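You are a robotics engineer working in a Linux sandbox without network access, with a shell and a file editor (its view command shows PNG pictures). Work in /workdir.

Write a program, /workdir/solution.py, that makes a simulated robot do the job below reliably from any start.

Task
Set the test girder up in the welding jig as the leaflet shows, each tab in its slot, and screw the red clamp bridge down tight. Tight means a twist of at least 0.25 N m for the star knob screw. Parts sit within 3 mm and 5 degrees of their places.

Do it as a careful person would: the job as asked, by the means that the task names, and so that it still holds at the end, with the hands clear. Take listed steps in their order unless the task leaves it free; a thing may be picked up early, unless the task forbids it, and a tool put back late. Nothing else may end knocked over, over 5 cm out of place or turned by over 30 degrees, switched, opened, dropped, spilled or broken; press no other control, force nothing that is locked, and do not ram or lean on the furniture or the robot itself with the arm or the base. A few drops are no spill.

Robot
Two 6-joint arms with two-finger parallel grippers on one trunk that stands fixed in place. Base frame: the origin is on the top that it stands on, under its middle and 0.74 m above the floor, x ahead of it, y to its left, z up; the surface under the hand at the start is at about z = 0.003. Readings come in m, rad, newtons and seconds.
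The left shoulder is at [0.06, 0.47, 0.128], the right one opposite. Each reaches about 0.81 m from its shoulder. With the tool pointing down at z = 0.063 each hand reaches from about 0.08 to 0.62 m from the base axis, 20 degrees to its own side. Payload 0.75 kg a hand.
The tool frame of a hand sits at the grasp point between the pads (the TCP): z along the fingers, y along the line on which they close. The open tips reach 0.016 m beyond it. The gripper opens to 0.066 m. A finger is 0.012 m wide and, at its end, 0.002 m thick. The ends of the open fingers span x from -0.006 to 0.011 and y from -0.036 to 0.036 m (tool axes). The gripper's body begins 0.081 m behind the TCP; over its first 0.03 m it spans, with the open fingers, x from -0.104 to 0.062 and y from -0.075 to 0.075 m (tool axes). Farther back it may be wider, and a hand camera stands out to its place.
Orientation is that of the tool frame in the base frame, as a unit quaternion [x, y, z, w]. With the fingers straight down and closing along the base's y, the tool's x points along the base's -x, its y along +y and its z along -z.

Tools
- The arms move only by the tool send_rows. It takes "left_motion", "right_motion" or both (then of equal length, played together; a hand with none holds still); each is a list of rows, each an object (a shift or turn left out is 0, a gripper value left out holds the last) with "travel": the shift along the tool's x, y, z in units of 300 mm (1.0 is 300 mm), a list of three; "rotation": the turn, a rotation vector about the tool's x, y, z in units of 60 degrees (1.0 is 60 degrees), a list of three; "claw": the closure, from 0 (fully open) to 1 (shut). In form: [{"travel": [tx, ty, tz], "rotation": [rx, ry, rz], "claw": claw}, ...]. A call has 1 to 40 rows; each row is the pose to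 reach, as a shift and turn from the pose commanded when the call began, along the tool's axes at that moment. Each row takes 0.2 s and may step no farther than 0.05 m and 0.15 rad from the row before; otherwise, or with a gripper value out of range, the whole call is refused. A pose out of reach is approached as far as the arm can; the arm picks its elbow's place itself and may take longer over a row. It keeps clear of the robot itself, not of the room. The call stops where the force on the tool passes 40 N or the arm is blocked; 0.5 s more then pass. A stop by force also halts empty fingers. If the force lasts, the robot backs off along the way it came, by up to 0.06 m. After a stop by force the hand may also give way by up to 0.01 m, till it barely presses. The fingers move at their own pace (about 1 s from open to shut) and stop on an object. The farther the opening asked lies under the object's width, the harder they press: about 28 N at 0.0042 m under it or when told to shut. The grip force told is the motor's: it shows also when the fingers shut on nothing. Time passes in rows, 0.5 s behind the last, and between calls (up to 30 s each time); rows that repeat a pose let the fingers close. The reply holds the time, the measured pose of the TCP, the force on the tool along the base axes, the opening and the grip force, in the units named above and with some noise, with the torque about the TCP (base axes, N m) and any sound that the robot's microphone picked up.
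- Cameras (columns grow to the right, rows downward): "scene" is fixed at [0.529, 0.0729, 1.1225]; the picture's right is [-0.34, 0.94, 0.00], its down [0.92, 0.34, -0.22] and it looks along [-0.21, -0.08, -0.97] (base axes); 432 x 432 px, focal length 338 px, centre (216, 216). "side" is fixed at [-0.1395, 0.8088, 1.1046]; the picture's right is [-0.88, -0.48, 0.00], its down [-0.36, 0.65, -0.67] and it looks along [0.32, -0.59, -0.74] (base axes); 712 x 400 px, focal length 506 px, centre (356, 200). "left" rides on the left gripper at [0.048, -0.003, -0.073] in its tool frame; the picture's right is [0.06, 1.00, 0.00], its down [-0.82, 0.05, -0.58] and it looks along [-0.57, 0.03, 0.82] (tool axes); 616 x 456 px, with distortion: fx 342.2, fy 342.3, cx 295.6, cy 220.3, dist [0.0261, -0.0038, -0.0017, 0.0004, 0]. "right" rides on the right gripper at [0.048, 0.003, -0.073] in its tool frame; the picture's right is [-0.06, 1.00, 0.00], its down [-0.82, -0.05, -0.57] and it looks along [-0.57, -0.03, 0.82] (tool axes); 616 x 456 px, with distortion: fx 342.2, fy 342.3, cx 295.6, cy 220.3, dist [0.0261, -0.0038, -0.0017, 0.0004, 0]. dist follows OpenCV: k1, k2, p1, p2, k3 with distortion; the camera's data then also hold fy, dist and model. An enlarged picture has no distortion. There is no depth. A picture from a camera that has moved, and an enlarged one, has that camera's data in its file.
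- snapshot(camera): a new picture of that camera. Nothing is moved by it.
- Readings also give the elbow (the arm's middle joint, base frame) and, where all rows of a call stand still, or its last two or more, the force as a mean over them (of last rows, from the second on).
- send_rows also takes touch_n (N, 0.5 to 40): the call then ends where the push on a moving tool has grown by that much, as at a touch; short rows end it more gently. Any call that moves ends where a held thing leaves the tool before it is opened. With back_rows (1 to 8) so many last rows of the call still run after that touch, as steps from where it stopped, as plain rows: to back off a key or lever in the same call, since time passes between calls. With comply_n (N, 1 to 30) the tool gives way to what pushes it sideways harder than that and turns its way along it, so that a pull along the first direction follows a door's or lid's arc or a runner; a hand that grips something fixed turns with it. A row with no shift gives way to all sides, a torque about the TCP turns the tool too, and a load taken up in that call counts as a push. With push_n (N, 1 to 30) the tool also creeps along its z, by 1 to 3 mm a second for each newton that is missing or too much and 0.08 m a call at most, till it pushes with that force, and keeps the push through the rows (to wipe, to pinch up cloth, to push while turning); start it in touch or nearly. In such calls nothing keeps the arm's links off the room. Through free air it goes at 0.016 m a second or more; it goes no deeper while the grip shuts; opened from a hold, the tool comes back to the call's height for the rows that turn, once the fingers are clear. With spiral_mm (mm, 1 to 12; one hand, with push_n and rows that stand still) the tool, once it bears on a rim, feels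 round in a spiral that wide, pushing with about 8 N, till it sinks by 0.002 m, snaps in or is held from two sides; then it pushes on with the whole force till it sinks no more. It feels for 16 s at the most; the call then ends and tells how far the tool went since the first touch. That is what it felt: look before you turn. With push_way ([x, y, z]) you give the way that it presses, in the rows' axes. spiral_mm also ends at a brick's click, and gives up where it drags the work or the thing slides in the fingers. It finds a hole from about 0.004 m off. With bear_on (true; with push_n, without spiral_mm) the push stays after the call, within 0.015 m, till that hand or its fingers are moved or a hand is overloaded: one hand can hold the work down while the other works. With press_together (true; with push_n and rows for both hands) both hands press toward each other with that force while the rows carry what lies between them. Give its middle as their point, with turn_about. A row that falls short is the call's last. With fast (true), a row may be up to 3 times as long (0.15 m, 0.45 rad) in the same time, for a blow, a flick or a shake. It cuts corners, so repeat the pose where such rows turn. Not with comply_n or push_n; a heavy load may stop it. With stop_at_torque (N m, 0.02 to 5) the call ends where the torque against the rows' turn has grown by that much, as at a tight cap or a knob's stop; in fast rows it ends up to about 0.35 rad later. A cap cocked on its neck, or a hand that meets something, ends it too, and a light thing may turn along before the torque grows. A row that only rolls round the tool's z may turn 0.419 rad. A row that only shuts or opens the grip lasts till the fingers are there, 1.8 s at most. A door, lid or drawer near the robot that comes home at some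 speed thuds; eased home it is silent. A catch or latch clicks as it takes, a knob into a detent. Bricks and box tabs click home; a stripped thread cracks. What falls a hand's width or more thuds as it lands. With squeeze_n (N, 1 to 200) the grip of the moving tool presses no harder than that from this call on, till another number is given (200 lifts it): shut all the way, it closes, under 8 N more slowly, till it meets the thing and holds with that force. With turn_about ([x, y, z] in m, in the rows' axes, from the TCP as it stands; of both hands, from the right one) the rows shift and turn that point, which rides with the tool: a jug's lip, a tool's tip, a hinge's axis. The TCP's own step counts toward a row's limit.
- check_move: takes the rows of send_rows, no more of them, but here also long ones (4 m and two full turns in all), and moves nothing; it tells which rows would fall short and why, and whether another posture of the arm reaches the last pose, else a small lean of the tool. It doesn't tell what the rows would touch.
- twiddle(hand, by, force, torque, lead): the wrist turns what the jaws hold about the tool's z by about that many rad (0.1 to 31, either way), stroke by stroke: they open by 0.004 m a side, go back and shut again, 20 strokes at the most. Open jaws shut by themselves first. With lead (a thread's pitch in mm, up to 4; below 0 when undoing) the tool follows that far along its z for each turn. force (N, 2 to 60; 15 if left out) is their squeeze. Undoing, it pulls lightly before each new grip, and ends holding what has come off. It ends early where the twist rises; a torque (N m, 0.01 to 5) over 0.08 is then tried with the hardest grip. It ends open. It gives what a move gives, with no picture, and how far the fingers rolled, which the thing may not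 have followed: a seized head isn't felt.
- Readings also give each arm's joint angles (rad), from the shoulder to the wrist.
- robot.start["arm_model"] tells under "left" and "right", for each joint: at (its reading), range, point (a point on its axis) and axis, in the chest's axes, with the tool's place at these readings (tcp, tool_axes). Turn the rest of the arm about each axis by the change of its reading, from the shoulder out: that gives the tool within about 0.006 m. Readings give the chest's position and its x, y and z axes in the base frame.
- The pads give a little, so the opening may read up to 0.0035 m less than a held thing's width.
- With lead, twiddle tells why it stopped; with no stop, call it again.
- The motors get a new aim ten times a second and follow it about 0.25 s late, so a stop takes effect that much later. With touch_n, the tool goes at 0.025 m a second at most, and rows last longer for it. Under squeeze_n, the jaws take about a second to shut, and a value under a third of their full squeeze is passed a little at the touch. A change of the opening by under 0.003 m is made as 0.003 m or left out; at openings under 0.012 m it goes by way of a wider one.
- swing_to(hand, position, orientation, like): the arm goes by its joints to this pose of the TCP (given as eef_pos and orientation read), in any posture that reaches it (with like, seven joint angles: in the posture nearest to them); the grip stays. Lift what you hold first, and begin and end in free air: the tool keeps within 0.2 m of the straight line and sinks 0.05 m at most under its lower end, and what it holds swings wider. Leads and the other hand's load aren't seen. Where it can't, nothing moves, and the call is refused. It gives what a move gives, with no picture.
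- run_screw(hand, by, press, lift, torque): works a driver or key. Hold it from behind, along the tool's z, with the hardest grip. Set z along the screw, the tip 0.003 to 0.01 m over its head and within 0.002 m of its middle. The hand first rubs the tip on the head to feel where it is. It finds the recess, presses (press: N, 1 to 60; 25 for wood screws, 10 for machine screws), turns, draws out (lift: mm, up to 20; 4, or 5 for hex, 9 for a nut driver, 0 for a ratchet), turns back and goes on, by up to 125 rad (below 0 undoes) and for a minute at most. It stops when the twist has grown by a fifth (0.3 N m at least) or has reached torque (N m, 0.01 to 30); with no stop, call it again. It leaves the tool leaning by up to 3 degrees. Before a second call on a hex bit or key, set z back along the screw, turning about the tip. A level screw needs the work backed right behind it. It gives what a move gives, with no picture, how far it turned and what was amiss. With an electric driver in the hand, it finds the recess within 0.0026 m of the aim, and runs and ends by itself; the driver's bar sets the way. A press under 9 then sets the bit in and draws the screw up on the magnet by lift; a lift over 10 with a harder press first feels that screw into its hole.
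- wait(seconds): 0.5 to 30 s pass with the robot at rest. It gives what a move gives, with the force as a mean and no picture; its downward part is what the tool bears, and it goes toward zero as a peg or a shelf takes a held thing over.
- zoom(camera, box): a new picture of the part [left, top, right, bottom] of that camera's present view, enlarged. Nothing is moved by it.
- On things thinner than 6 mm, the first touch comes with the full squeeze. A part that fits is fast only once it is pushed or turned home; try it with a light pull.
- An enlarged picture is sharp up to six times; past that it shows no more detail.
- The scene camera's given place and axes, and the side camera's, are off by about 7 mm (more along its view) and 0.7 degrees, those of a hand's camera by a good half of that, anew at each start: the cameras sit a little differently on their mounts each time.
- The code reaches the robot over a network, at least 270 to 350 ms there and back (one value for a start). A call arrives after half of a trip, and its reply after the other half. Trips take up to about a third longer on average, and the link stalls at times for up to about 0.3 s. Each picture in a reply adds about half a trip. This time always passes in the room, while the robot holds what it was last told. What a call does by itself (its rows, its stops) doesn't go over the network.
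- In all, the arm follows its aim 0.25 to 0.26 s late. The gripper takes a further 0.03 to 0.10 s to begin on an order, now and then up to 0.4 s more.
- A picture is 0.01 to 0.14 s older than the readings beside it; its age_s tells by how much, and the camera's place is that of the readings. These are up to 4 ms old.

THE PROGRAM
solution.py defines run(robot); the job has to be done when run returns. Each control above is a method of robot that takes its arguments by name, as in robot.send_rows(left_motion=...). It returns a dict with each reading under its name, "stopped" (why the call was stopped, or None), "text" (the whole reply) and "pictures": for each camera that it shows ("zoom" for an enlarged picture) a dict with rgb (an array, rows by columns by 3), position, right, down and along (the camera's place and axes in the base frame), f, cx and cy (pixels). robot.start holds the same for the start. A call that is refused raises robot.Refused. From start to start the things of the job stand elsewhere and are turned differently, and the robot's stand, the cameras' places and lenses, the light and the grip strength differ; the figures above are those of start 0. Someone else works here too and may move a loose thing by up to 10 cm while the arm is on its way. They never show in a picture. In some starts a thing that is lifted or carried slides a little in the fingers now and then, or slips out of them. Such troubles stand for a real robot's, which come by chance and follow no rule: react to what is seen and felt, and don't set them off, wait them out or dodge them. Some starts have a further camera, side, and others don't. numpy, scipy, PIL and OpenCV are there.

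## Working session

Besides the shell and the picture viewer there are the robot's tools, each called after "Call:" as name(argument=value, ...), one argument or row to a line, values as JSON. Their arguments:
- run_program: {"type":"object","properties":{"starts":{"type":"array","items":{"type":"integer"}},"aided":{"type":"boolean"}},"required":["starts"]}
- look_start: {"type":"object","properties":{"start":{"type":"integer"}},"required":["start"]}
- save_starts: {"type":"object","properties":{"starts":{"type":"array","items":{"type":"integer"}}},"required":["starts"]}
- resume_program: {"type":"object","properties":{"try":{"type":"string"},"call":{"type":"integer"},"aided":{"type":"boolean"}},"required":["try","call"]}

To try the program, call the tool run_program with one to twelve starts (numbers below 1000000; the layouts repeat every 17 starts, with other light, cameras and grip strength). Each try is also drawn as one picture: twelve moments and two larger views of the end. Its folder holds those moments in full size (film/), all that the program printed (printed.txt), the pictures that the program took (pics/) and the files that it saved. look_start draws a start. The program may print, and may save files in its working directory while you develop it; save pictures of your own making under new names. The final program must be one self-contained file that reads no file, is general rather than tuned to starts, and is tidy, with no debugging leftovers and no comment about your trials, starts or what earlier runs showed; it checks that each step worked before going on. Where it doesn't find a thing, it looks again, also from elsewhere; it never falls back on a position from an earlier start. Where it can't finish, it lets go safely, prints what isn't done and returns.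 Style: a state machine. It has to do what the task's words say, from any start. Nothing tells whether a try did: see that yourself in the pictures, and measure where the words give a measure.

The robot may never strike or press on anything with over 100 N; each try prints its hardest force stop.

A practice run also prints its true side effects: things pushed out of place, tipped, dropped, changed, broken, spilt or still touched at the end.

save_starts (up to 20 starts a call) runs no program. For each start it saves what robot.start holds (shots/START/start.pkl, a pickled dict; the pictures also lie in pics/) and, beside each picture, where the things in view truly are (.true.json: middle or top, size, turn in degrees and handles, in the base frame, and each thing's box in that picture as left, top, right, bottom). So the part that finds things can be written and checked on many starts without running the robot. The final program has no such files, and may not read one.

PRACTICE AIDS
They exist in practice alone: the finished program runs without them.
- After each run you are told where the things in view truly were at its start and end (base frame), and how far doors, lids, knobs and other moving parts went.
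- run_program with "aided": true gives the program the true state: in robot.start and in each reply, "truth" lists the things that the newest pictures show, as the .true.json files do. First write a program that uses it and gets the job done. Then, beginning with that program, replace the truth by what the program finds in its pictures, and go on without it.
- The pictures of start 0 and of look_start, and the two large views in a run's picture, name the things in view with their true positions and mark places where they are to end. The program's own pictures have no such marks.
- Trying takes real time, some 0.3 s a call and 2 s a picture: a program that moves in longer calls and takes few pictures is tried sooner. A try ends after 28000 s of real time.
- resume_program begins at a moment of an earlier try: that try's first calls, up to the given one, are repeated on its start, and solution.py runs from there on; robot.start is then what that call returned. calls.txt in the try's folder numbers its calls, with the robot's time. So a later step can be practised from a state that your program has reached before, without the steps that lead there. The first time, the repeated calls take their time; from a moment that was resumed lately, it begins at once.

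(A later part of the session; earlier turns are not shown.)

```bash
cd /workdir; cat src/a_geom.py src/b_shape.py src/c_models.py
```

```text
"""Sets the test girder up in the welding jig, in the leaflet's order, and screws the clamp bridge down.

Things are found and measured by fitting edge models to pictures. The jig serves as the reference from which each
arm learns where its camera and fingers truly are. The state machine is the class Job, at the end of this file.
"""
import contextlib
import functools
import itertools
import math

import cv2
import numpy as np
from scipy.sparse.csgraph import dijkstra
from scipy.spatial import ConvexHull
from scipy.spatial.transform import Rotation

MM = 1e-3
DEG = math.pi / 180
X, Y, Z = np.eye(3)
HANDS = ("left", "right")


class Trouble(Exception):
    """A step did not work; the message says what was noticed."""


# ---------------------------------------------------------------- poses

def rot(vector):
    return cv2.Rodrigues(np.array(vector, float))[0]


def rotvec(matrix):
    return Rotation.from_matrix(matrix).as_rotvec()


def pose(place=(0, 0, 0), turn=None):
    out = np.eye(4)
    out[:3, 3] = place
    if turn is not None:
        out[:3, :3] = turn
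    return out


def yawed(place, yaw):
    return pose(place, rot(Z * yaw))


def inv(t):
    return pose(-t[:3, :3].T @ t[:3, 3], t[:3, :3].T)


def apply(t, points):
    return np.asarray(points) @ t[:3, :3].T + t[:3, 3]


def shifted(t, shift):
    return pose(t[:3, 3] + shift, t[:3, :3])


def nudged(t, step, pivot=None):
    """The pose turned by step[3:] about the pivot (its origin by default) and shifted by step[:3]."""
    pivot = t[:3, 3] if pivot is None else pivot
    turn = rot(step[3:])
    return pose(pivot + step[:3] + turn @ (t[:3, 3] - pivot), turn @ t[:3, :3])


def gap(a, b):
    """The step that nudges pose a to pose b."""
    return np.r_[b[:3, 3] - a[:3, 3], rotvec(b[:3, :3] @ a[:3, :3].T)]


def blend(a, b, share):
    return nudged(a, gap(a, b) * share)


def norm(v):
    return float(np.linalg.norm(v))


def unit(v):
    return np.asarray(v, float) / max(norm(v), 1e-12)


def units(v):
    return v / np.maximum(np.linalg.norm(v, axis=-1, keepdims=True), 1e-12)


def angle(a, b):
    return math.atan2(norm(np.cross(a, b)), float(np.dot(a, b)))


def turn_between(a, b):
    axis = np.cross(a, b)
    if norm(axis) < 1e-9 and np.dot(a, b) < 0:
        axis = np.cross(a, X if abs(unit(a)[0]) < 0.9 else Y)
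    return rot(unit(axis) * angle(a, b))


def axes_from(y, z):
    z = unit(z)
    x = unit(np.cross(y, z))
    return np.column_stack([x, np.cross(z, x), z])


def wrap(a):
    return (a + math.pi) % (2 * math.pi) - math.pi


# ---------------------------------------------------------------- arm kinematics

class Chain:
    """The six joints of one arm: waist, shoulder, elbow, forearm roll, wrist pitch, wrist roll."""

    def __init__(self, model, chest):
        live = [i for i, axis in enumerate(model["axis"]) if any(axis)]
        points = np.array(model["point"])[live] + chest
        self.live = live
        self.range = np.array(model["range"])[live]
        self.mirror = np.where([1, 0, 0, 1, 0, 1], np.sign(model["axis"][0][2]), 1.0)
        self.shoulder = points[1]
        upper = points[2] - points[1]
        self.upper = norm(upper)
        self.crook = angle(upper, Z) * np.sign(upper @ np.cross(model["axis"][1], Z)) - model["at"][1]
        self.fore = norm(points[4] - points[2])
        self.hand = norm(np.array(model["tcp"]) + chest - points[4])

    def joints(self, reading):
        return np.array(reading)[self.live] * self.mirror

    def frames(self, q):
        """The tool's pose, and a point and the axis of each joint."""
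        waist = rot(Z * q[0])
        elbow = self.shoulder + waist @ rot(Y * (q[1] + self.crook)) @ Z * self.upper
        fore = waist @ rot(Y * (q[1] + q[2]))
        wrist = elbow + fore[:, 2] * self.fore
        rolled = fore @ rot(Z * q[3])
        tool = rolled @ rot(Y * q[4]) @ rot(Z * q[5])
        points = np.array([self.shoulder, self.shoulder, elbow, wrist, wrist, wrist])
        axes = np.array([Z, waist[:, 1], waist[:, 1], fore[:, 2], rolled[:, 1], tool[:, 2]])
        return pose(wrist + tool[:, 2] * self.hand, tool), points, axes

    def forward(self, q):
        return self.frames(q)[0]

    def jacobian(self, q):
        tool, points, axes = self.frames(q)
        return np.vstack([np.cross(axes, tool[:3, 3] - points).T, axes.T])

    def inverse(self, tool, near=None):
        """The joints for a tool pose, elbow up and wrist as in `near`; None where it is out of reach."""
        arm = tool[:3, 3] - tool[:3, 2] * self.hand - self.shoulder
        out, reach = math.hypot(arm[0], arm[1]), norm(arm)
        bend = (reach ** 2 - self.upper ** 2 - self.fore ** 2) / (2 * self.upper * self.fore)
        if abs(bend) >= 1:
            return None
        bend = math.acos(bend)
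        lean = math.atan2(out, arm[2]) - math.atan2(self.fore * math.sin(bend), self.upper + self.fore * math.cos(bend))
        waist = math.atan2(arm[1], arm[0])
        w = (rot(Z * waist) @ rot(Y * (lean + bend))).T @ tool[:3, :3]
        pitch = math.atan2(math.hypot(w[0, 2], w[1, 2]), w[2, 2])
        roll, spin = math.atan2(w[1, 2], w[0, 2]), math.atan2(w[2, 1], -w[2, 0])
        arm_joints = [waist, lean - self.crook, bend + self.crook]
        plain = np.array(arm_joints + [roll, pitch, spin])
        flipped = np.array(arm_joints + [wrap(roll + math.pi), -pitch, wrap(spin + math.pi)])
        if near is None or norm(plain - near) <= norm(flipped - near):
            return plain
        return flipped


def read_pose(reply, hand):
    return pose(reply[hand + "_eef_pos"], Rotation.from_quat(reply[hand + "_orientation"]).as_matrix())
from a_geom import *  # dev

# ---------------------------------------------------------------- shapes

PLAIN, YELLOW, GREEN, RED, BLACK, WOOD = range(6)


class Shape:
    """Convex solids, which hide and collide, and sampled edges, which are matched to pictures.

    Sizes are given in millimetres and kept in metres.
    """

    def __init__(self, paint=PLAIN, pitch=2.5):
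        self.paint, self.pitch = paint, pitch
        self.solids, self.corners, self.samples, self.flanks, self.filling = [], [], [], [], []

    def solid(self, corners, paint=None):
        corners = np.array(corners, float) * MM
        if paint is None:
            self.filling += [corners.mean(0) + (corner - corners.mean(0)) * k for corner in corners for k in (0.4, 0.7)]
        planes = np.unique(ConvexHull(corners).equations.round(7), axis=0)
        self.solids.append(planes)
        self.corners.append(corners)

    def add(self, points, tangent, face_a, face_b, inward, paint, weight):
        paint = self.paint if paint is None else paint
        parts = np.broadcast_arrays(np.array(points) * MM, tangent, face_a, face_b, inward)
        self.samples.append(np.hstack([*parts, np.tile([paint, weight, self.pitch * MM], (len(points), 1))]))

    def edge(self, a, b, face_a, face_b, inward=None, paint=None, weight=1.0):
        a, b = np.array(a, float), np.array(b, float)
        count = max(1, round(norm(b - a) / self.pitch))
        share = (np.arange(count) + 0.5) / count
        inward = -unit(np.add(face_a, face_b)) if inward is None else inward
        self.add(a + share[:, None] * (b - a), unit(b - a), face_a, face_b, inward, paint, weight)

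    def block(self, corners, paint=None, weight=1.0):
        """A convex solid with all its edges."""
        self.solid(corners)
        hull = ConvexHull(corners)
        for i, k in itertools.product(range(len(hull.simplices) if weight else 0), range(3)):
            j = hull.neighbors[i, k]
            a, b = hull.equations[[i, j], :3]
            if i < j and a @ b < 0.999:
                self.edge(*hull.points[np.delete(hull.simplices[i], k)], a, b, None, paint, weight)

    def box(self, xs, ys, zs, paint=None, weight=1.0):
        self.block(list(itertools.product(xs, ys, zs)), paint, weight)

    def fuse(self):
        """Leave out the edges along which two of the solids meet."""
        samples = np.vstack(self.samples)
        touched = sum((samples[:, :3] @ s[:, :3].T + s[:, 3]).max(1) < 0.05 * MM for s in self.solids)
        self.samples = [samples[touched < 2]]
        return self

    def slot(self, x, y, z, width, length, face=Z):
        ring = np.array([(x + i * width / 2, y + j * length / 2, z) for i, j in ((-1, -1), (1, -1), (1, 1), (-1, 1))])
        for a, b in zip(ring, np.roll(ring, -1, axis=0)):
            self.edge(a, b, face, face, unit(np.cross(Z, b - a)), PLAIN)

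    def round(self, radius):
        count = max(12, round(2 * math.pi * radius / self.pitch))
        t = np.arange(count) * 2 * math.pi / count
        return np.column_stack([np.cos(t), np.sin(t), 0 * t])

    def mark(self, centre, radius, paint=PLAIN, inside=True, face=Z, weight=1.0):
        """A circle on a flat face, with the paint inside or outside it."""
        out = self.round(radius)
        self.add(centre + out * radius, np.cross(Z, out), face, face, -out if inside else out, paint, weight)

    def lathe(self, profile, at=(0, 0), paint=None, weight=1.0):
        """A convex turned piece from (radius, z) pairs that run upward."""
        base = np.array([at[0], at[1], 0.0])
        t = np.arange(12) * math.pi / 6
        self.solid([base + (r * math.cos(a), r * math.sin(a), z) for r, z in profile for a in t], paint)
        if not weight:
            return
        slopes = [(0, -1)] + [unit((b[1] - a[1], a[0] - b[0])) for a, b in zip(profile, profile[1:])] + [(0, 1)]
        for (radius, z), below, above in zip(profile, slopes, slopes[1:]):
            out = self.round(radius)
            a, b = out * below[0] + Z * below[1], out * above[0] + Z * above[1]
            self.add(base + out * radius + Z * z, np.cross(Z, out), a, b, -units(a + b), paint, weight)
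        for (r0, z0), (r1, z1) in zip(profile, profile[1:]):
            if r0 == r1:
                look = (self.paint if paint is None else paint, weight, self.pitch * MM)
                self.flanks.append((base * MM, r0 * MM, z0 * MM, z1 * MM, *look))

    def done(self, grain=5):
        """Finish the shape; `cloud` covers its solids with points about a grain apart."""
        cloud = []
        for corners in self.corners:
            for a, b, c in corners[ConvexHull(corners).simplices]:
                n = int(max(norm(b - a), norm(c - b), norm(a - c)) / (grain * MM)) + 1
                i, j = np.tril_indices(n + 1)
                cloud.append(a + np.outer(i - j, b - a) / n + np.outer(j, c - a) / n)
        cloud = np.vstack(cloud)
        thinned = cloud[np.unique(np.rint(cloud / (grain * MM)), axis=0, return_index=True)[1]]
        self.cloud = np.vstack([thinned] + self.corners)
        self.samples = np.vstack(self.samples) if self.samples else np.zeros((0, 18))
        self.planes = np.vstack(self.solids)
        self.starts = np.cumsum([0] + [len(s) for s in self.solids[:-1]])
        self.hull = np.vstack(self.corners)
        self.middle = (self.hull.min(0) + self.hull.max(0)) / 2
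        self.half = np.ptp(self.hull, axis=0) / 2
        self.radius = np.linalg.norm(self.hull - self.middle, axis=1).max()
        return self

    def outline(self, eye):
        """Edge samples facing an eye given in the shape's frame: point, tangent, inward, paint, weight, pitch."""
        s = self.samples
        ray = units(eye - s[:, :3])
        a, b = (ray * s[:, 6:9]).sum(1), (ray * s[:, 9:12]).sum(1)
        marking = (s[:, 6:9] * s[:, 9:12]).sum(1) > 0.999
        crease = (a > 0) & (b > 0) & ~marking
        keep = np.where(marking, a > 0.2, np.where(crease, np.minimum(a, b) > 0.15, np.maximum(a, b) > 0))
        rows = [np.column_stack([s[:, :6], s[:, 12:15], np.where(crease, PLAIN, s[:, 15]),
                                 s[:, 16] * np.where(crease, 0.05 if self.paint == BLACK else 0.6, 1.0), s[:, 17]])[keep]]
        for base, radius, low, high, paint, weight, pitch in self.flanks:
            toward = (eye - base) * (1, 1, 0)
            if norm(toward) < radius * 1.2:
                continue
            count = max(2, round((high - low) / pitch))
            levels = low + (np.arange(count) + 0.5) / count * (high - low)
            for side in (-1, 1):
                out = rot(Z * side * math.acos(radius / norm(toward))) @ unit(toward)
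                rows.append(np.column_stack([base + out * radius + levels[:, None] * Z,
                                             np.tile(np.r_[Z, -out, paint, weight, pitch], (count, 1))]))
        return np.vstack(rows)

    def hides(self, eye, points, grown=-0.25 * MM):
        """Which of the points lie behind a solid, seen from the eye (both in the shape's frame)."""
        start = self.planes[:, :3] @ eye + self.planes[:, 3] - grown
        slope = (points - eye) @ self.planes[:, :3].T
        t = -start / np.where(np.abs(slope) < 1e-12, 1e-12, slope)
        enter = np.maximum.reduceat(np.where(slope < 0, t, -np.inf), self.starts, axis=1)
        leave = np.minimum.reduceat(np.where(slope >= 0, t, np.inf), self.starts, axis=1)
        return (np.maximum(enter, 0) < np.minimum(leave, 1)).any(1)

    def distance(self, points, most):
        """About how far the nearest of the points is from a solid, up to `most`; below zero inside."""
        points = points[(np.abs(points - self.middle) < self.half + most).all(1)]
        if not len(points):
            return most
        beyond = points @ self.planes[:, :3].T + self.planes[:, 3]
        return min(most, float(np.maximum.reduceat(beyond, self.starts, axis=1).min()))


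class Body:
    """A shape at a pose in the base frame."""

    def __init__(self, shape, at, name=""):
        self.shape, self.pose, self.name = shape, at, name

    @property
    def place(self):
        return self.pose[:3, 3]

    @property
    def middle(self):
        return apply(self.pose, self.shape.middle)

    def hides(self, eye, points, grown=-0.25 * MM):
        rays = units(points - eye)
        away = self.middle - eye
        near = np.linalg.norm(np.cross(rays, away), axis=1) < self.shape.radius + abs(grown)
        out = np.zeros(len(points), bool)
        if near.any():
            back = inv(self.pose)
            out[near] = self.shape.hides(apply(back, eye), apply(back, points[near]), grown)
        return out

    @property
    def bottom(self):
        return float((self.shape.hull @ self.pose[2, :3]).min() + self.pose[2, 3])

    @property
    def toes(self):
        """Its lowest corners, in its own frame."""
        return self.shape.hull[apply(self.pose, self.shape.hull)[:, 2] < self.bottom + 0.5 * MM]

    def distance(self, other, most):
        """About how far the two bodies are apart, up to `most`."""
        if norm(self.middle - other.middle) > self.shape.radius + other.shape.radius + most:
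            return most
        across = inv(self.pose) @ other.pose
        if (np.abs(apply(across, other.shape.middle) - self.shape.middle)
                > self.shape.half + np.abs(across[:3, :3]) @ other.shape.half + most).any():
< truncated lines 362-366 >
... most)


def room(movers, obstacles, most):
    """The least distance of some bodies from the obstacles and from the table, up to `most`."""
    places = np.array([body.middle for body in obstacles]).reshape(-1, 3)
    sizes = np.array([body.shape.radius for body in obstacles])
    for mover in movers:
        most = min(most, mover.bottom)
        for i in np.flatnonzero(np.linalg.norm(places - mover.middle, axis=1) < sizes + mover.shape.radius + most):
            most = mover.distance(obstacles[i], most)
    return most
from b_shape import *  # dev

# ---------------------------------------------------------------- the fixtures and the robot

JIG_TOP, BRIDGE_TOP = 30 * MM, 85 * MM
DISC_HOLES = [(0, 125), (50, 75), (-50, 75), (50, -75), (-50, -75), (0, -125)]
STUD_HOLE = (50, -125)
INSERTS = [(50, 0), (-50, 0)]
JIG_HOLES = [(x, y) for x in (-50, 0, 50) for y in range(-125, 126, 50)]
BLOCK_HOLES = [(x, y, 26) for x in (-152, -77) for y in (-0.5, -75.5, -150.5)] + [(0, 0, 46)]
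SCREW_HOLES = [(0, -76, 46), (0, -151, 46)]
RACK_ROW = np.arange(-112.5, 113, 45)


def at(x=0, y=0, z=0, turn=None):
    """A pose from a place in millimetres."""
    return pose(np.array([x, y, z], float) * MM, turn)


def jig_shape():
    s = Shape()
    s.box((-85, 85), (-160, 160), (-30, 0), weight=0)
    s.box((-30, 30), (-178, 178), (-30, -20), weight=0)
    s.slot(0, 0, 0, 170, 320)
    for hole in JIG_HOLES:
        paint = YELLOW if hole in DISC_HOLES else GREEN if hole == STUD_HOLE else PLAIN
        if paint:
            s.mark((*hole, 0.2), 13.05, paint)
            s.mark((*hole, 0.2), 8.1, paint, False)
        else:
            s.mark((*hole, 0), 7.85, weight=0.5)
    for hole in INSERTS:
        s.mark((*hole, 0.2), 9.05, YELLOW)
        s.mark((*hole, 0.2), 5, YELLOW, False)
    return s.done(8)


def rack_shape():
    s = Shape(PLAIN, 4)
    s.box((-36.1, 263.7), (-135.1, 135.1), (0, 10), WOOD, 1.5)
    for side in (-1, 1):
        s.box((-32, 121.5), sorted((side * 64.3, side * 75.9)), (10, 20))
        s.box(sorted((159 + side * 3.5, 159 + side * 10.8)), (-90, 90), (10, 22))
        for y in RACK_ROW:
            wider = 0.5 * (y < -50)
            s.box((212, 239.7), sorted((y + side * (3.25 + wider), y + side * (9 + wider))), (10, 22))
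        for x in (-24.1, 133.6):
            s.mark((x, side * 123.15, 11), 6, WOOD, False, weight=2)
    return s.done(8)


def block_shape():
    s = Shape(WOOD, 4)
    s.box((-186, -38), (-187.2, 36.1), (0, 26))
    s.box((-38, 32), (-187.2, 36.1), (0, 46))
    for hole in BLOCK_HOLES[:-1]:
        s.mark(hole, 8, weight=2)
    for hole in SCREW_HOLES:
        s.mark(hole, 4.8, weight=2)
    for y in (24.2, -174.8):
        s.mark((-114, y, 26.5), 6.5, WOOD, False)
    return s.done(8)


def leaflet_shape():
    """The tent card with its darkest pictures; the origin is the middle of its front foot."""
    s = Shape(PLAIN, 6)
    up = unit((150, 0, 261))
    face = np.cross(up, Y)
    s.solid([up * h + Y * y for h in (0, 301) for y in (-210, 210)] + [(205, y, 0) for y in (-210, 210)])
    for corners, paint, weight in ((((-210, 0), (-210, 301), (210, 301), (210, 0)), PLAIN, 0.7),
                                   (((-188, 12), (-188, 78), (-65, 78), (-65, 12)), BLACK, 3),
                                   (((124, 202), (108, 227), (176, 249), (196, 224)), BLACK, 2),
                                   (((-12, 12), (-32, 38), (62, 66), (85, 39)), BLACK, 1)):
        ring = [Y * y + up * h for y, h in corners]
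        for a, b in zip(ring, ring[1:] + ring[:1]):
            s.edge(a, b, face, face, unit(np.cross(face, b - a)), paint, weight)
    return s.done(25)


def boxes(*spans, grain=15):
    s = Shape()
    for span in spans:
        s.box(*span, weight=0)
    return s.done(grain)


def columns(*spans):
    """Round columns, each by its radius and the (x, z) of its two ends."""
    s = Shape()
    for radius, *ends in spans:
        s.solid([rot(Z * k * 30 * DEG) @ X * radius + (x, 0, z) for x, z in ends for k in range(12)])
    return s.done(20)


def finger_shape(side):
    """One finger, with the origin on its pad."""
    s = Shape(BLACK, 1.5)
    flip, face = np.array([1, side, 1]), unit((1, 0, -1))
    for a, b, inward in (((-0.96, -0.09, 15.82), (7, -0.05, 15.82), (0, 0, -1)),
                         ((-0.96, -0.09, 15.82), (-17.89, 4.68, -30), (1, 1, 0)),
                         ((8.92, 1.64, 15.82), (15.09, 15.04, -15), (-1, -1, 0))):
        s.edge(a * flip, b * flip, face, face, inward * flip)
    cuts = [((-1, 8.9), (0, 1.7), 15.8), ((-12.4, 15.1), (3.1, 15), -15), ((-24, 22), (5, 36), -81)]
    for pair in zip(cuts, cuts[1:]):
        s.solid([(x, side * y, z) for xs, ys, z in pair for x in xs for y in ys])
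    return s.done(4)


JIG, RACK, BLOCK, LEAFLET = jig_shape(), rack_shape(), block_shape(), leaflet_shape()
FINGERS = {side: finger_shape(side) for side in (-1, 1)}
PALM = boxes(((-30, 62), (-75, 75), (-111, -81)), ((-104, -30), (-35, 35), (-140, -81)),
             ((34, 66), (-22, 22), (-100, -74)), ((-45, 45), (-42, 42), (-225, -111)), grain=12)
FOREARM = boxes(((-30, 30), (-35, 35), (100, 300)), ((-42, 42), (-52, 52), (-40, 100)))
UPPER_ARM = boxes(((-65, 35), (-55, 55), (0, 330)))
ARM_BASE = columns((108, (0, 0), (0, 22)), (85, (0, 22), (0, 75)), (72, (0, 75), (0, 150)))
POLE = columns((50, (0, 0), (0, 60)), (34, (0, 60), (0, 100)), (24, (0, 100), (-165, 530)), (50, (-165, 530), (-130, 750)))
# The robot lets no hand into this cylinder round an arm's foot.
GUARD_RADIUS, GUARD_HEIGHT = 118 * MM, 90 * MM


# ---------------------------------------------------------------- the parts

class Grip:
    """A way to hold a part: the tool's pose in the part's frame, the width between the pads and a cost."""

    def __init__(self, tool, width, cost):
        self.tool, self.width, self.cost = tool, width, cost


class Kind:
    """A sort of part.

    `twins` map it onto itself, `rests` are the ways it can lie on a level top (a tilt, and the turn after which
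    it looks the same), `propped` are tilts at which it may lean on something, `lookalikes` map it nearly onto itself
    and `spot` is a point in its main colour. A round part with lobes is handled as if it had none, but it is looked
    for at `spins` that lie `spin` apart.
    """

    def __init__(self, name, shape, spot, twins, rests, propped, lobes=0, lookalikes=()):
        self.name, self.shape, self.spot = name, shape, np.array(spot) * MM
        self.twins, self.lookalikes, self.round, self.grips = twins, lookalikes, len(twins) > 8, []
        self.spin = 2 * math.pi / lobes / 3 if lobes else 0
        self.spins = [yawed((0, 0, 0), spin) for spin in sorted({0, -self.spin, self.spin}, key=abs)]
        self.rests = [self.resting(tilt, period) for tilt, period in rests]
        self.propped = [self.resting(tilt, 360) for tilt in propped]

    def resting(self, tilt, period):
        place = -tilt @ self.spot
        place[2] = -(self.shape.hull @ tilt[2]).min()
        return pose(place, tilt), period * DEG

    def twin_near(self, own, other):
        """Of the poses in which the part is as it is in its own, the nearest to the other one."""
        if self.round:
            return pose(own[:3, 3], turn_between(other[:3, 2], own[:3, 2]) @ other[:3, :3])
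        return max((own @ twin for twin in self.twins), key=lambda t: np.vdot(t[:3, :3], other[:3, :3]))

    def hold(self, tips, closing, reaching, width, leans=(0,), cost=0.0, sunk=0.0):
        """Add grips with the fingertips down to the point `tips`, or `sunk` past it, leaning by so many degrees."""
        for sign in (1,) if self.round else (1, -1):
            for lean in sorted({side * lean for lean in leans for side in (1, -1)}):
                turn = axes_from(np.multiply(closing, sign), reaching) @ rot(Y * lean * DEG)
                place = np.array(tips, float) - turn @ (4, 0, 15.8 - sunk)
                if not sunk:
                    place -= unit(reaching) * 5 * abs(math.sin(lean * DEG))
                self.grips.append(Grip(at(*place, turn), width * MM, cost + min(4, (lean / 50) ** 2)))
        return self


ROUND = [yawed((0, 0, 0), k * 15 * DEG) for k in range(24)]
TWOFOLD = [np.eye(4), yawed((0, 0, 0), math.pi)]
UPRIGHT = np.eye(3)
LEANS = (0, 10, 20, 30, 40, 50, 60)


def reversible(height):
    """The twins of a plate that is the same upside down."""
    return TWOFOLD + [twin @ at(z=height, turn=rot(Y * math.pi)) for twin in TWOFOLD]


def tipped(axis, degrees):
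    return rot(axis * degrees * DEG)


def leaning(*degrees, first=UPRIGHT):
    return [tipped(X, lean) @ first for lean in degrees]


def disc_kind():
    s = Shape(YELLOW, 2)
    s.lathe([(20.6, 0), (21.4, 0.8), (21.4, 10.7), (18.4, 14)])
    s.lathe([(6, -20), (7.5, -18.5), (7.5, 0)], paint=PLAIN)
    s.mark((0, 0, 14), 5.85, YELLOW, False)
    rests = [(UPRIGHT, 0), (tipped(Y, 54), 360), (tipped(Y, 90), 360), (tipped(Y, 180), 0)]
    kind = Kind("stop disc", s.done(), (0, 0, 7), ROUND, rests, leaning(27, 135))
    kind.hold((0, 0, 2.2), Y, -Z, 42.8, LEANS)
    kind.hold((0, 0, -10), Y, -Z, 15, (125, 150, 180), 0, sunk=5)
    return kind.hold((0, 0, 6), Y, -Z, 42.8, (75, 90, 110, 130, 150, 180), 1, sunk=4)


def stud_kind():
    s = Shape(YELLOW, 2)
    s.lathe([(6, -20), (7.5, -18.5), (7.5, 0)])
    s.lathe([(13, 0), (13, 6)])
    s.lathe([(7.9, 6), (7.9, 26)])
    s.lathe([(11.9, 26), (11.9, 42), (9.9, 44)])
    s.mark((0, 0, 44), 7.85, GREEN)
    rests = [(UPRIGHT, 0), (tipped(Y, 92), 360), (tipped(Y, 180), 0)]
    kind = Kind("brass stud", s.done(), (0, 0, 34), ROUND, rests, leaning(30, 60, 125))
    kind.hold((0, 0, -10), Y, -Z, 15, (95, 125, 150, 180), 0, sunk=5)
    return kind.hold((0, 0, 34), Y, -Z, 23.8, LEANS + (75, 90, 110, 130, 150, 180), sunk=5)


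def flange_kind(name, slots):
    s = Shape()
    s.box((-28, 28), (-103, 103), (0, 6))
    for x, y, width, length in slots:
        s.slot(x, y, 6, width, length)
        s.slot(x, y, 0, width, length, -Z)
    kind = Kind(name, s.done(), (0, 0, 3), reversible(6), [(UPRIGHT, 180)],
                leaning(12) + leaning(22, 45, first=tipped(Z, 90)))
    for y in (0, 15, 30, 45):
        kind.hold((0, y, 0.7), X, -Z, 56, LEANS[:5], (y / 25) ** 2)
    return kind


def plate_shape(width, height, thick, tabs, tab, both_ends=False):
    """An upright plate across y, with the origin in the middle of the edge that it stands on."""
    s = Shape(PLAIN, 2)
    s.box((-width / 2, width / 2), (-thick / 2, thick / 2), (0, height))
    for x, (root, way) in itertools.product(tabs, [(0, -1)] + [(height, 1)] * both_ends):
        s.block([(x + i * (tab / 2 - chamfer), j * (thick / 2 - chamfer), root + way * out)
                 for out, chamfer in ((0, 0), (4.2, 0), (5.5, 1.3)) for i in (-1, 1) for j in (-1, 1)], weight=0.8)
    return s.fuse().done()


def web_kind():
    shape = plate_shape(185, 60, 5, (-45, 45), 20, True)
    kind = Kind("web", shape, (0, 0, 30), reversible(60), [(UPRIGHT, 180), (tipped(X, 90), 180)],
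                leaning(25, 50, 72) + leaning(12, first=tipped(Y, 90) @ tipped(Z, 90)))
    for x in (0, 14, 22, 30):
        kind.hold((x, 0, 42), Y, -Z, 5, LEANS[:5], x / 8)
    for x in (0, 10, 25):
        kind.hold((x, 2, 30), Z, Y, 60, (0, 20, 40), 2 + x / 2)
    return kind


def small_plate_kind(name, width, height, thick, tab):
    shape = plate_shape(width, height, thick, (0,), tab)
    kind = Kind(name, shape, (0, 0, height / 2), TWOFOLD, [(UPRIGHT, 180), (tipped(X, 90), 360)],
                leaning(25, 50, 72) + leaning(0, 25, 50, 72, first=tipped(Y, 90)),
                lookalikes=[at(z=height / 2, turn=tipped(Y, turn)) @ at(z=-height / 2) for turn in (90, 180, 270)])
    for x in (0, -4, 4) if width < 40 else (0,):
        kind.hold((x, 0, height - 16), Y, -Z, thick, LEANS[:5], 0.3 * (width > 40) + 0.1 * bool(x))
    kind.hold((0, 0, height - 16), X, -Z, width, LEANS[:6], 0.5 * (width < 40))
    kind.hold((0, 0, 14), Y, Z, thick, (0, 40), 2)
    kind.hold((14 - width / 2, 0, 18), Y, X, thick, (0, 40), 2)
    for z in (18, height - 22):
        kind.hold((0, thick / 2 - 0.5, z), X, Y, width, (0, 30, 45), 2)
    return kind


def bridge_kind():
    s = Shape(RED)
    s.box((-74, 74), (-12, 12), (72, 85))
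    for side in (-1, 1):
        s.box(sorted((side * 64, side * 74)), (-12, 12), (0, 72))
        s.box(sorted((side * 28.7, side * 41)), (-12, 12), (67, 72), weight=0.5)
        s.mark((side * 50, 0, 85), 5.5, RED, False)
        s.mark((side * 50, 0, 72), 5.5, RED, False, -Z)
    rests = [(UPRIGHT, 180), (tipped(X, 90), 360), (tipped(X, 180), 180)]
    kind = Kind("clamp bridge", s.fuse().done(), (0, 0, 78.5), TWOFOLD, rests,
                leaning(25, 65, 115) + leaning(20, first=tipped(Z, 90)))
    kind.hold((0, 0, 74.5), Y, -Z, 24, LEANS)
    for x in (0, 20):
        kind.hold((x, 0, 78.5), Y, -Z, 24, (75, 155, 180), 2 + x / 10, sunk=4)
        kind.hold((x, 0, 78.5), Z, Y, 13, (0, 20, 40), 2 + x / 10, sunk=8)
    kind.hold((20, 0, 74.5), Y, -Z, 24, LEANS, 2)
    return kind.hold((69, 0, 50), X, -Z, 10, (50, 60, 75, 90, 110, 135), 8, sunk=8)


def screw_kind():
    s = Shape(BLACK, 2)
    s.lathe([(3.95, -95.5), (4.85, -94.6), (4.85, 0)], paint=PLAIN, weight=0.8)
    s.lathe([(10, 0), (10, 11.3)])
    rim = ((17.2, -math.pi / 7), (19.6, -0.117), (20.05, 0), (19.6, 0.117), (17.2, math.pi / 7))
    levels = ((0.87, 11.3), (1, 13.3), (1, 24), (0.89, 26.7))
    for lobe in np.arange(7) * 2 * math.pi / 7:
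        s.block([(0, 0, 11.3), (0, 0, 26.7)] + [rot(Z * (lobe + aside)) @ (-radius * scale, 0, z)
                                                for radius, aside in rim for scale, z in levels])
    rests = [(tipped(Y, 82.8), 360), (tipped(Y, 180), 360 / 7)]
    kind = Kind("star knob screw", s.fuse().done(), (0, 0, 19), ROUND, rests, leaning(15, 45, 66, 105), 7)
    kind.hold((0, 0, 20), Y, -Z, 38, (0, 20, 30, 40, 50, 60, 70, 82), sunk=7)
    for z in (-45, -70):
        kind.hold((0, 0, z), Y, -Z, 9.5, (82, 110), -z / 12, sunk=4)
    return kind.hold((0, 0, -20), Y, -Z, 9.5, (70, 82, 95, 110, 130), 2, sunk=4)


WEB_SLOTS = [(0, side * 45, 5.5, 20.7) for side in (-1, 1)]
END_SLOTS = [(0, side * 96, 30.8, 6.6) for side in (-1, 1)]
STIFFENER_SLOTS = [(x, y, 12.6, 5.5) for x in (15.5, -15.5) for y in (-28, 28)]

DISC, STUD, WEB, BRIDGE, SCREW = disc_kind(), stud_kind(), web_kind(), bridge_kind(), screw_kind()
BOTTOM_FLANGE = flange_kind("bottom flange", WEB_SLOTS + END_SLOTS + STIFFENER_SLOTS)
TOP_FLANGE = flange_kind("top flange", WEB_SLOTS)
STIFFENER = small_plate_kind("stiffener", 24, 59, 5, 12)
END_PLATE = small_plate_kind("end plate", 56, 60, 6, 30)

KNOB = Grip(at(z=28, turn=axes_from(Y, -Z)), 38 * MM, 0)
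ALONG = tipped(Z, 90)
RACK_PLACES = ([(BOTTOM_FLANGE, at(0, 0, 20)), (TOP_FLANGE, at(89.5, 0, 20)), (WEB, at(159, 0, 10, ALONG))]
               + [(END_PLATE if y < -50 else STIFFENER, at(226, y, 10)) for y in RACK_ROW])
```

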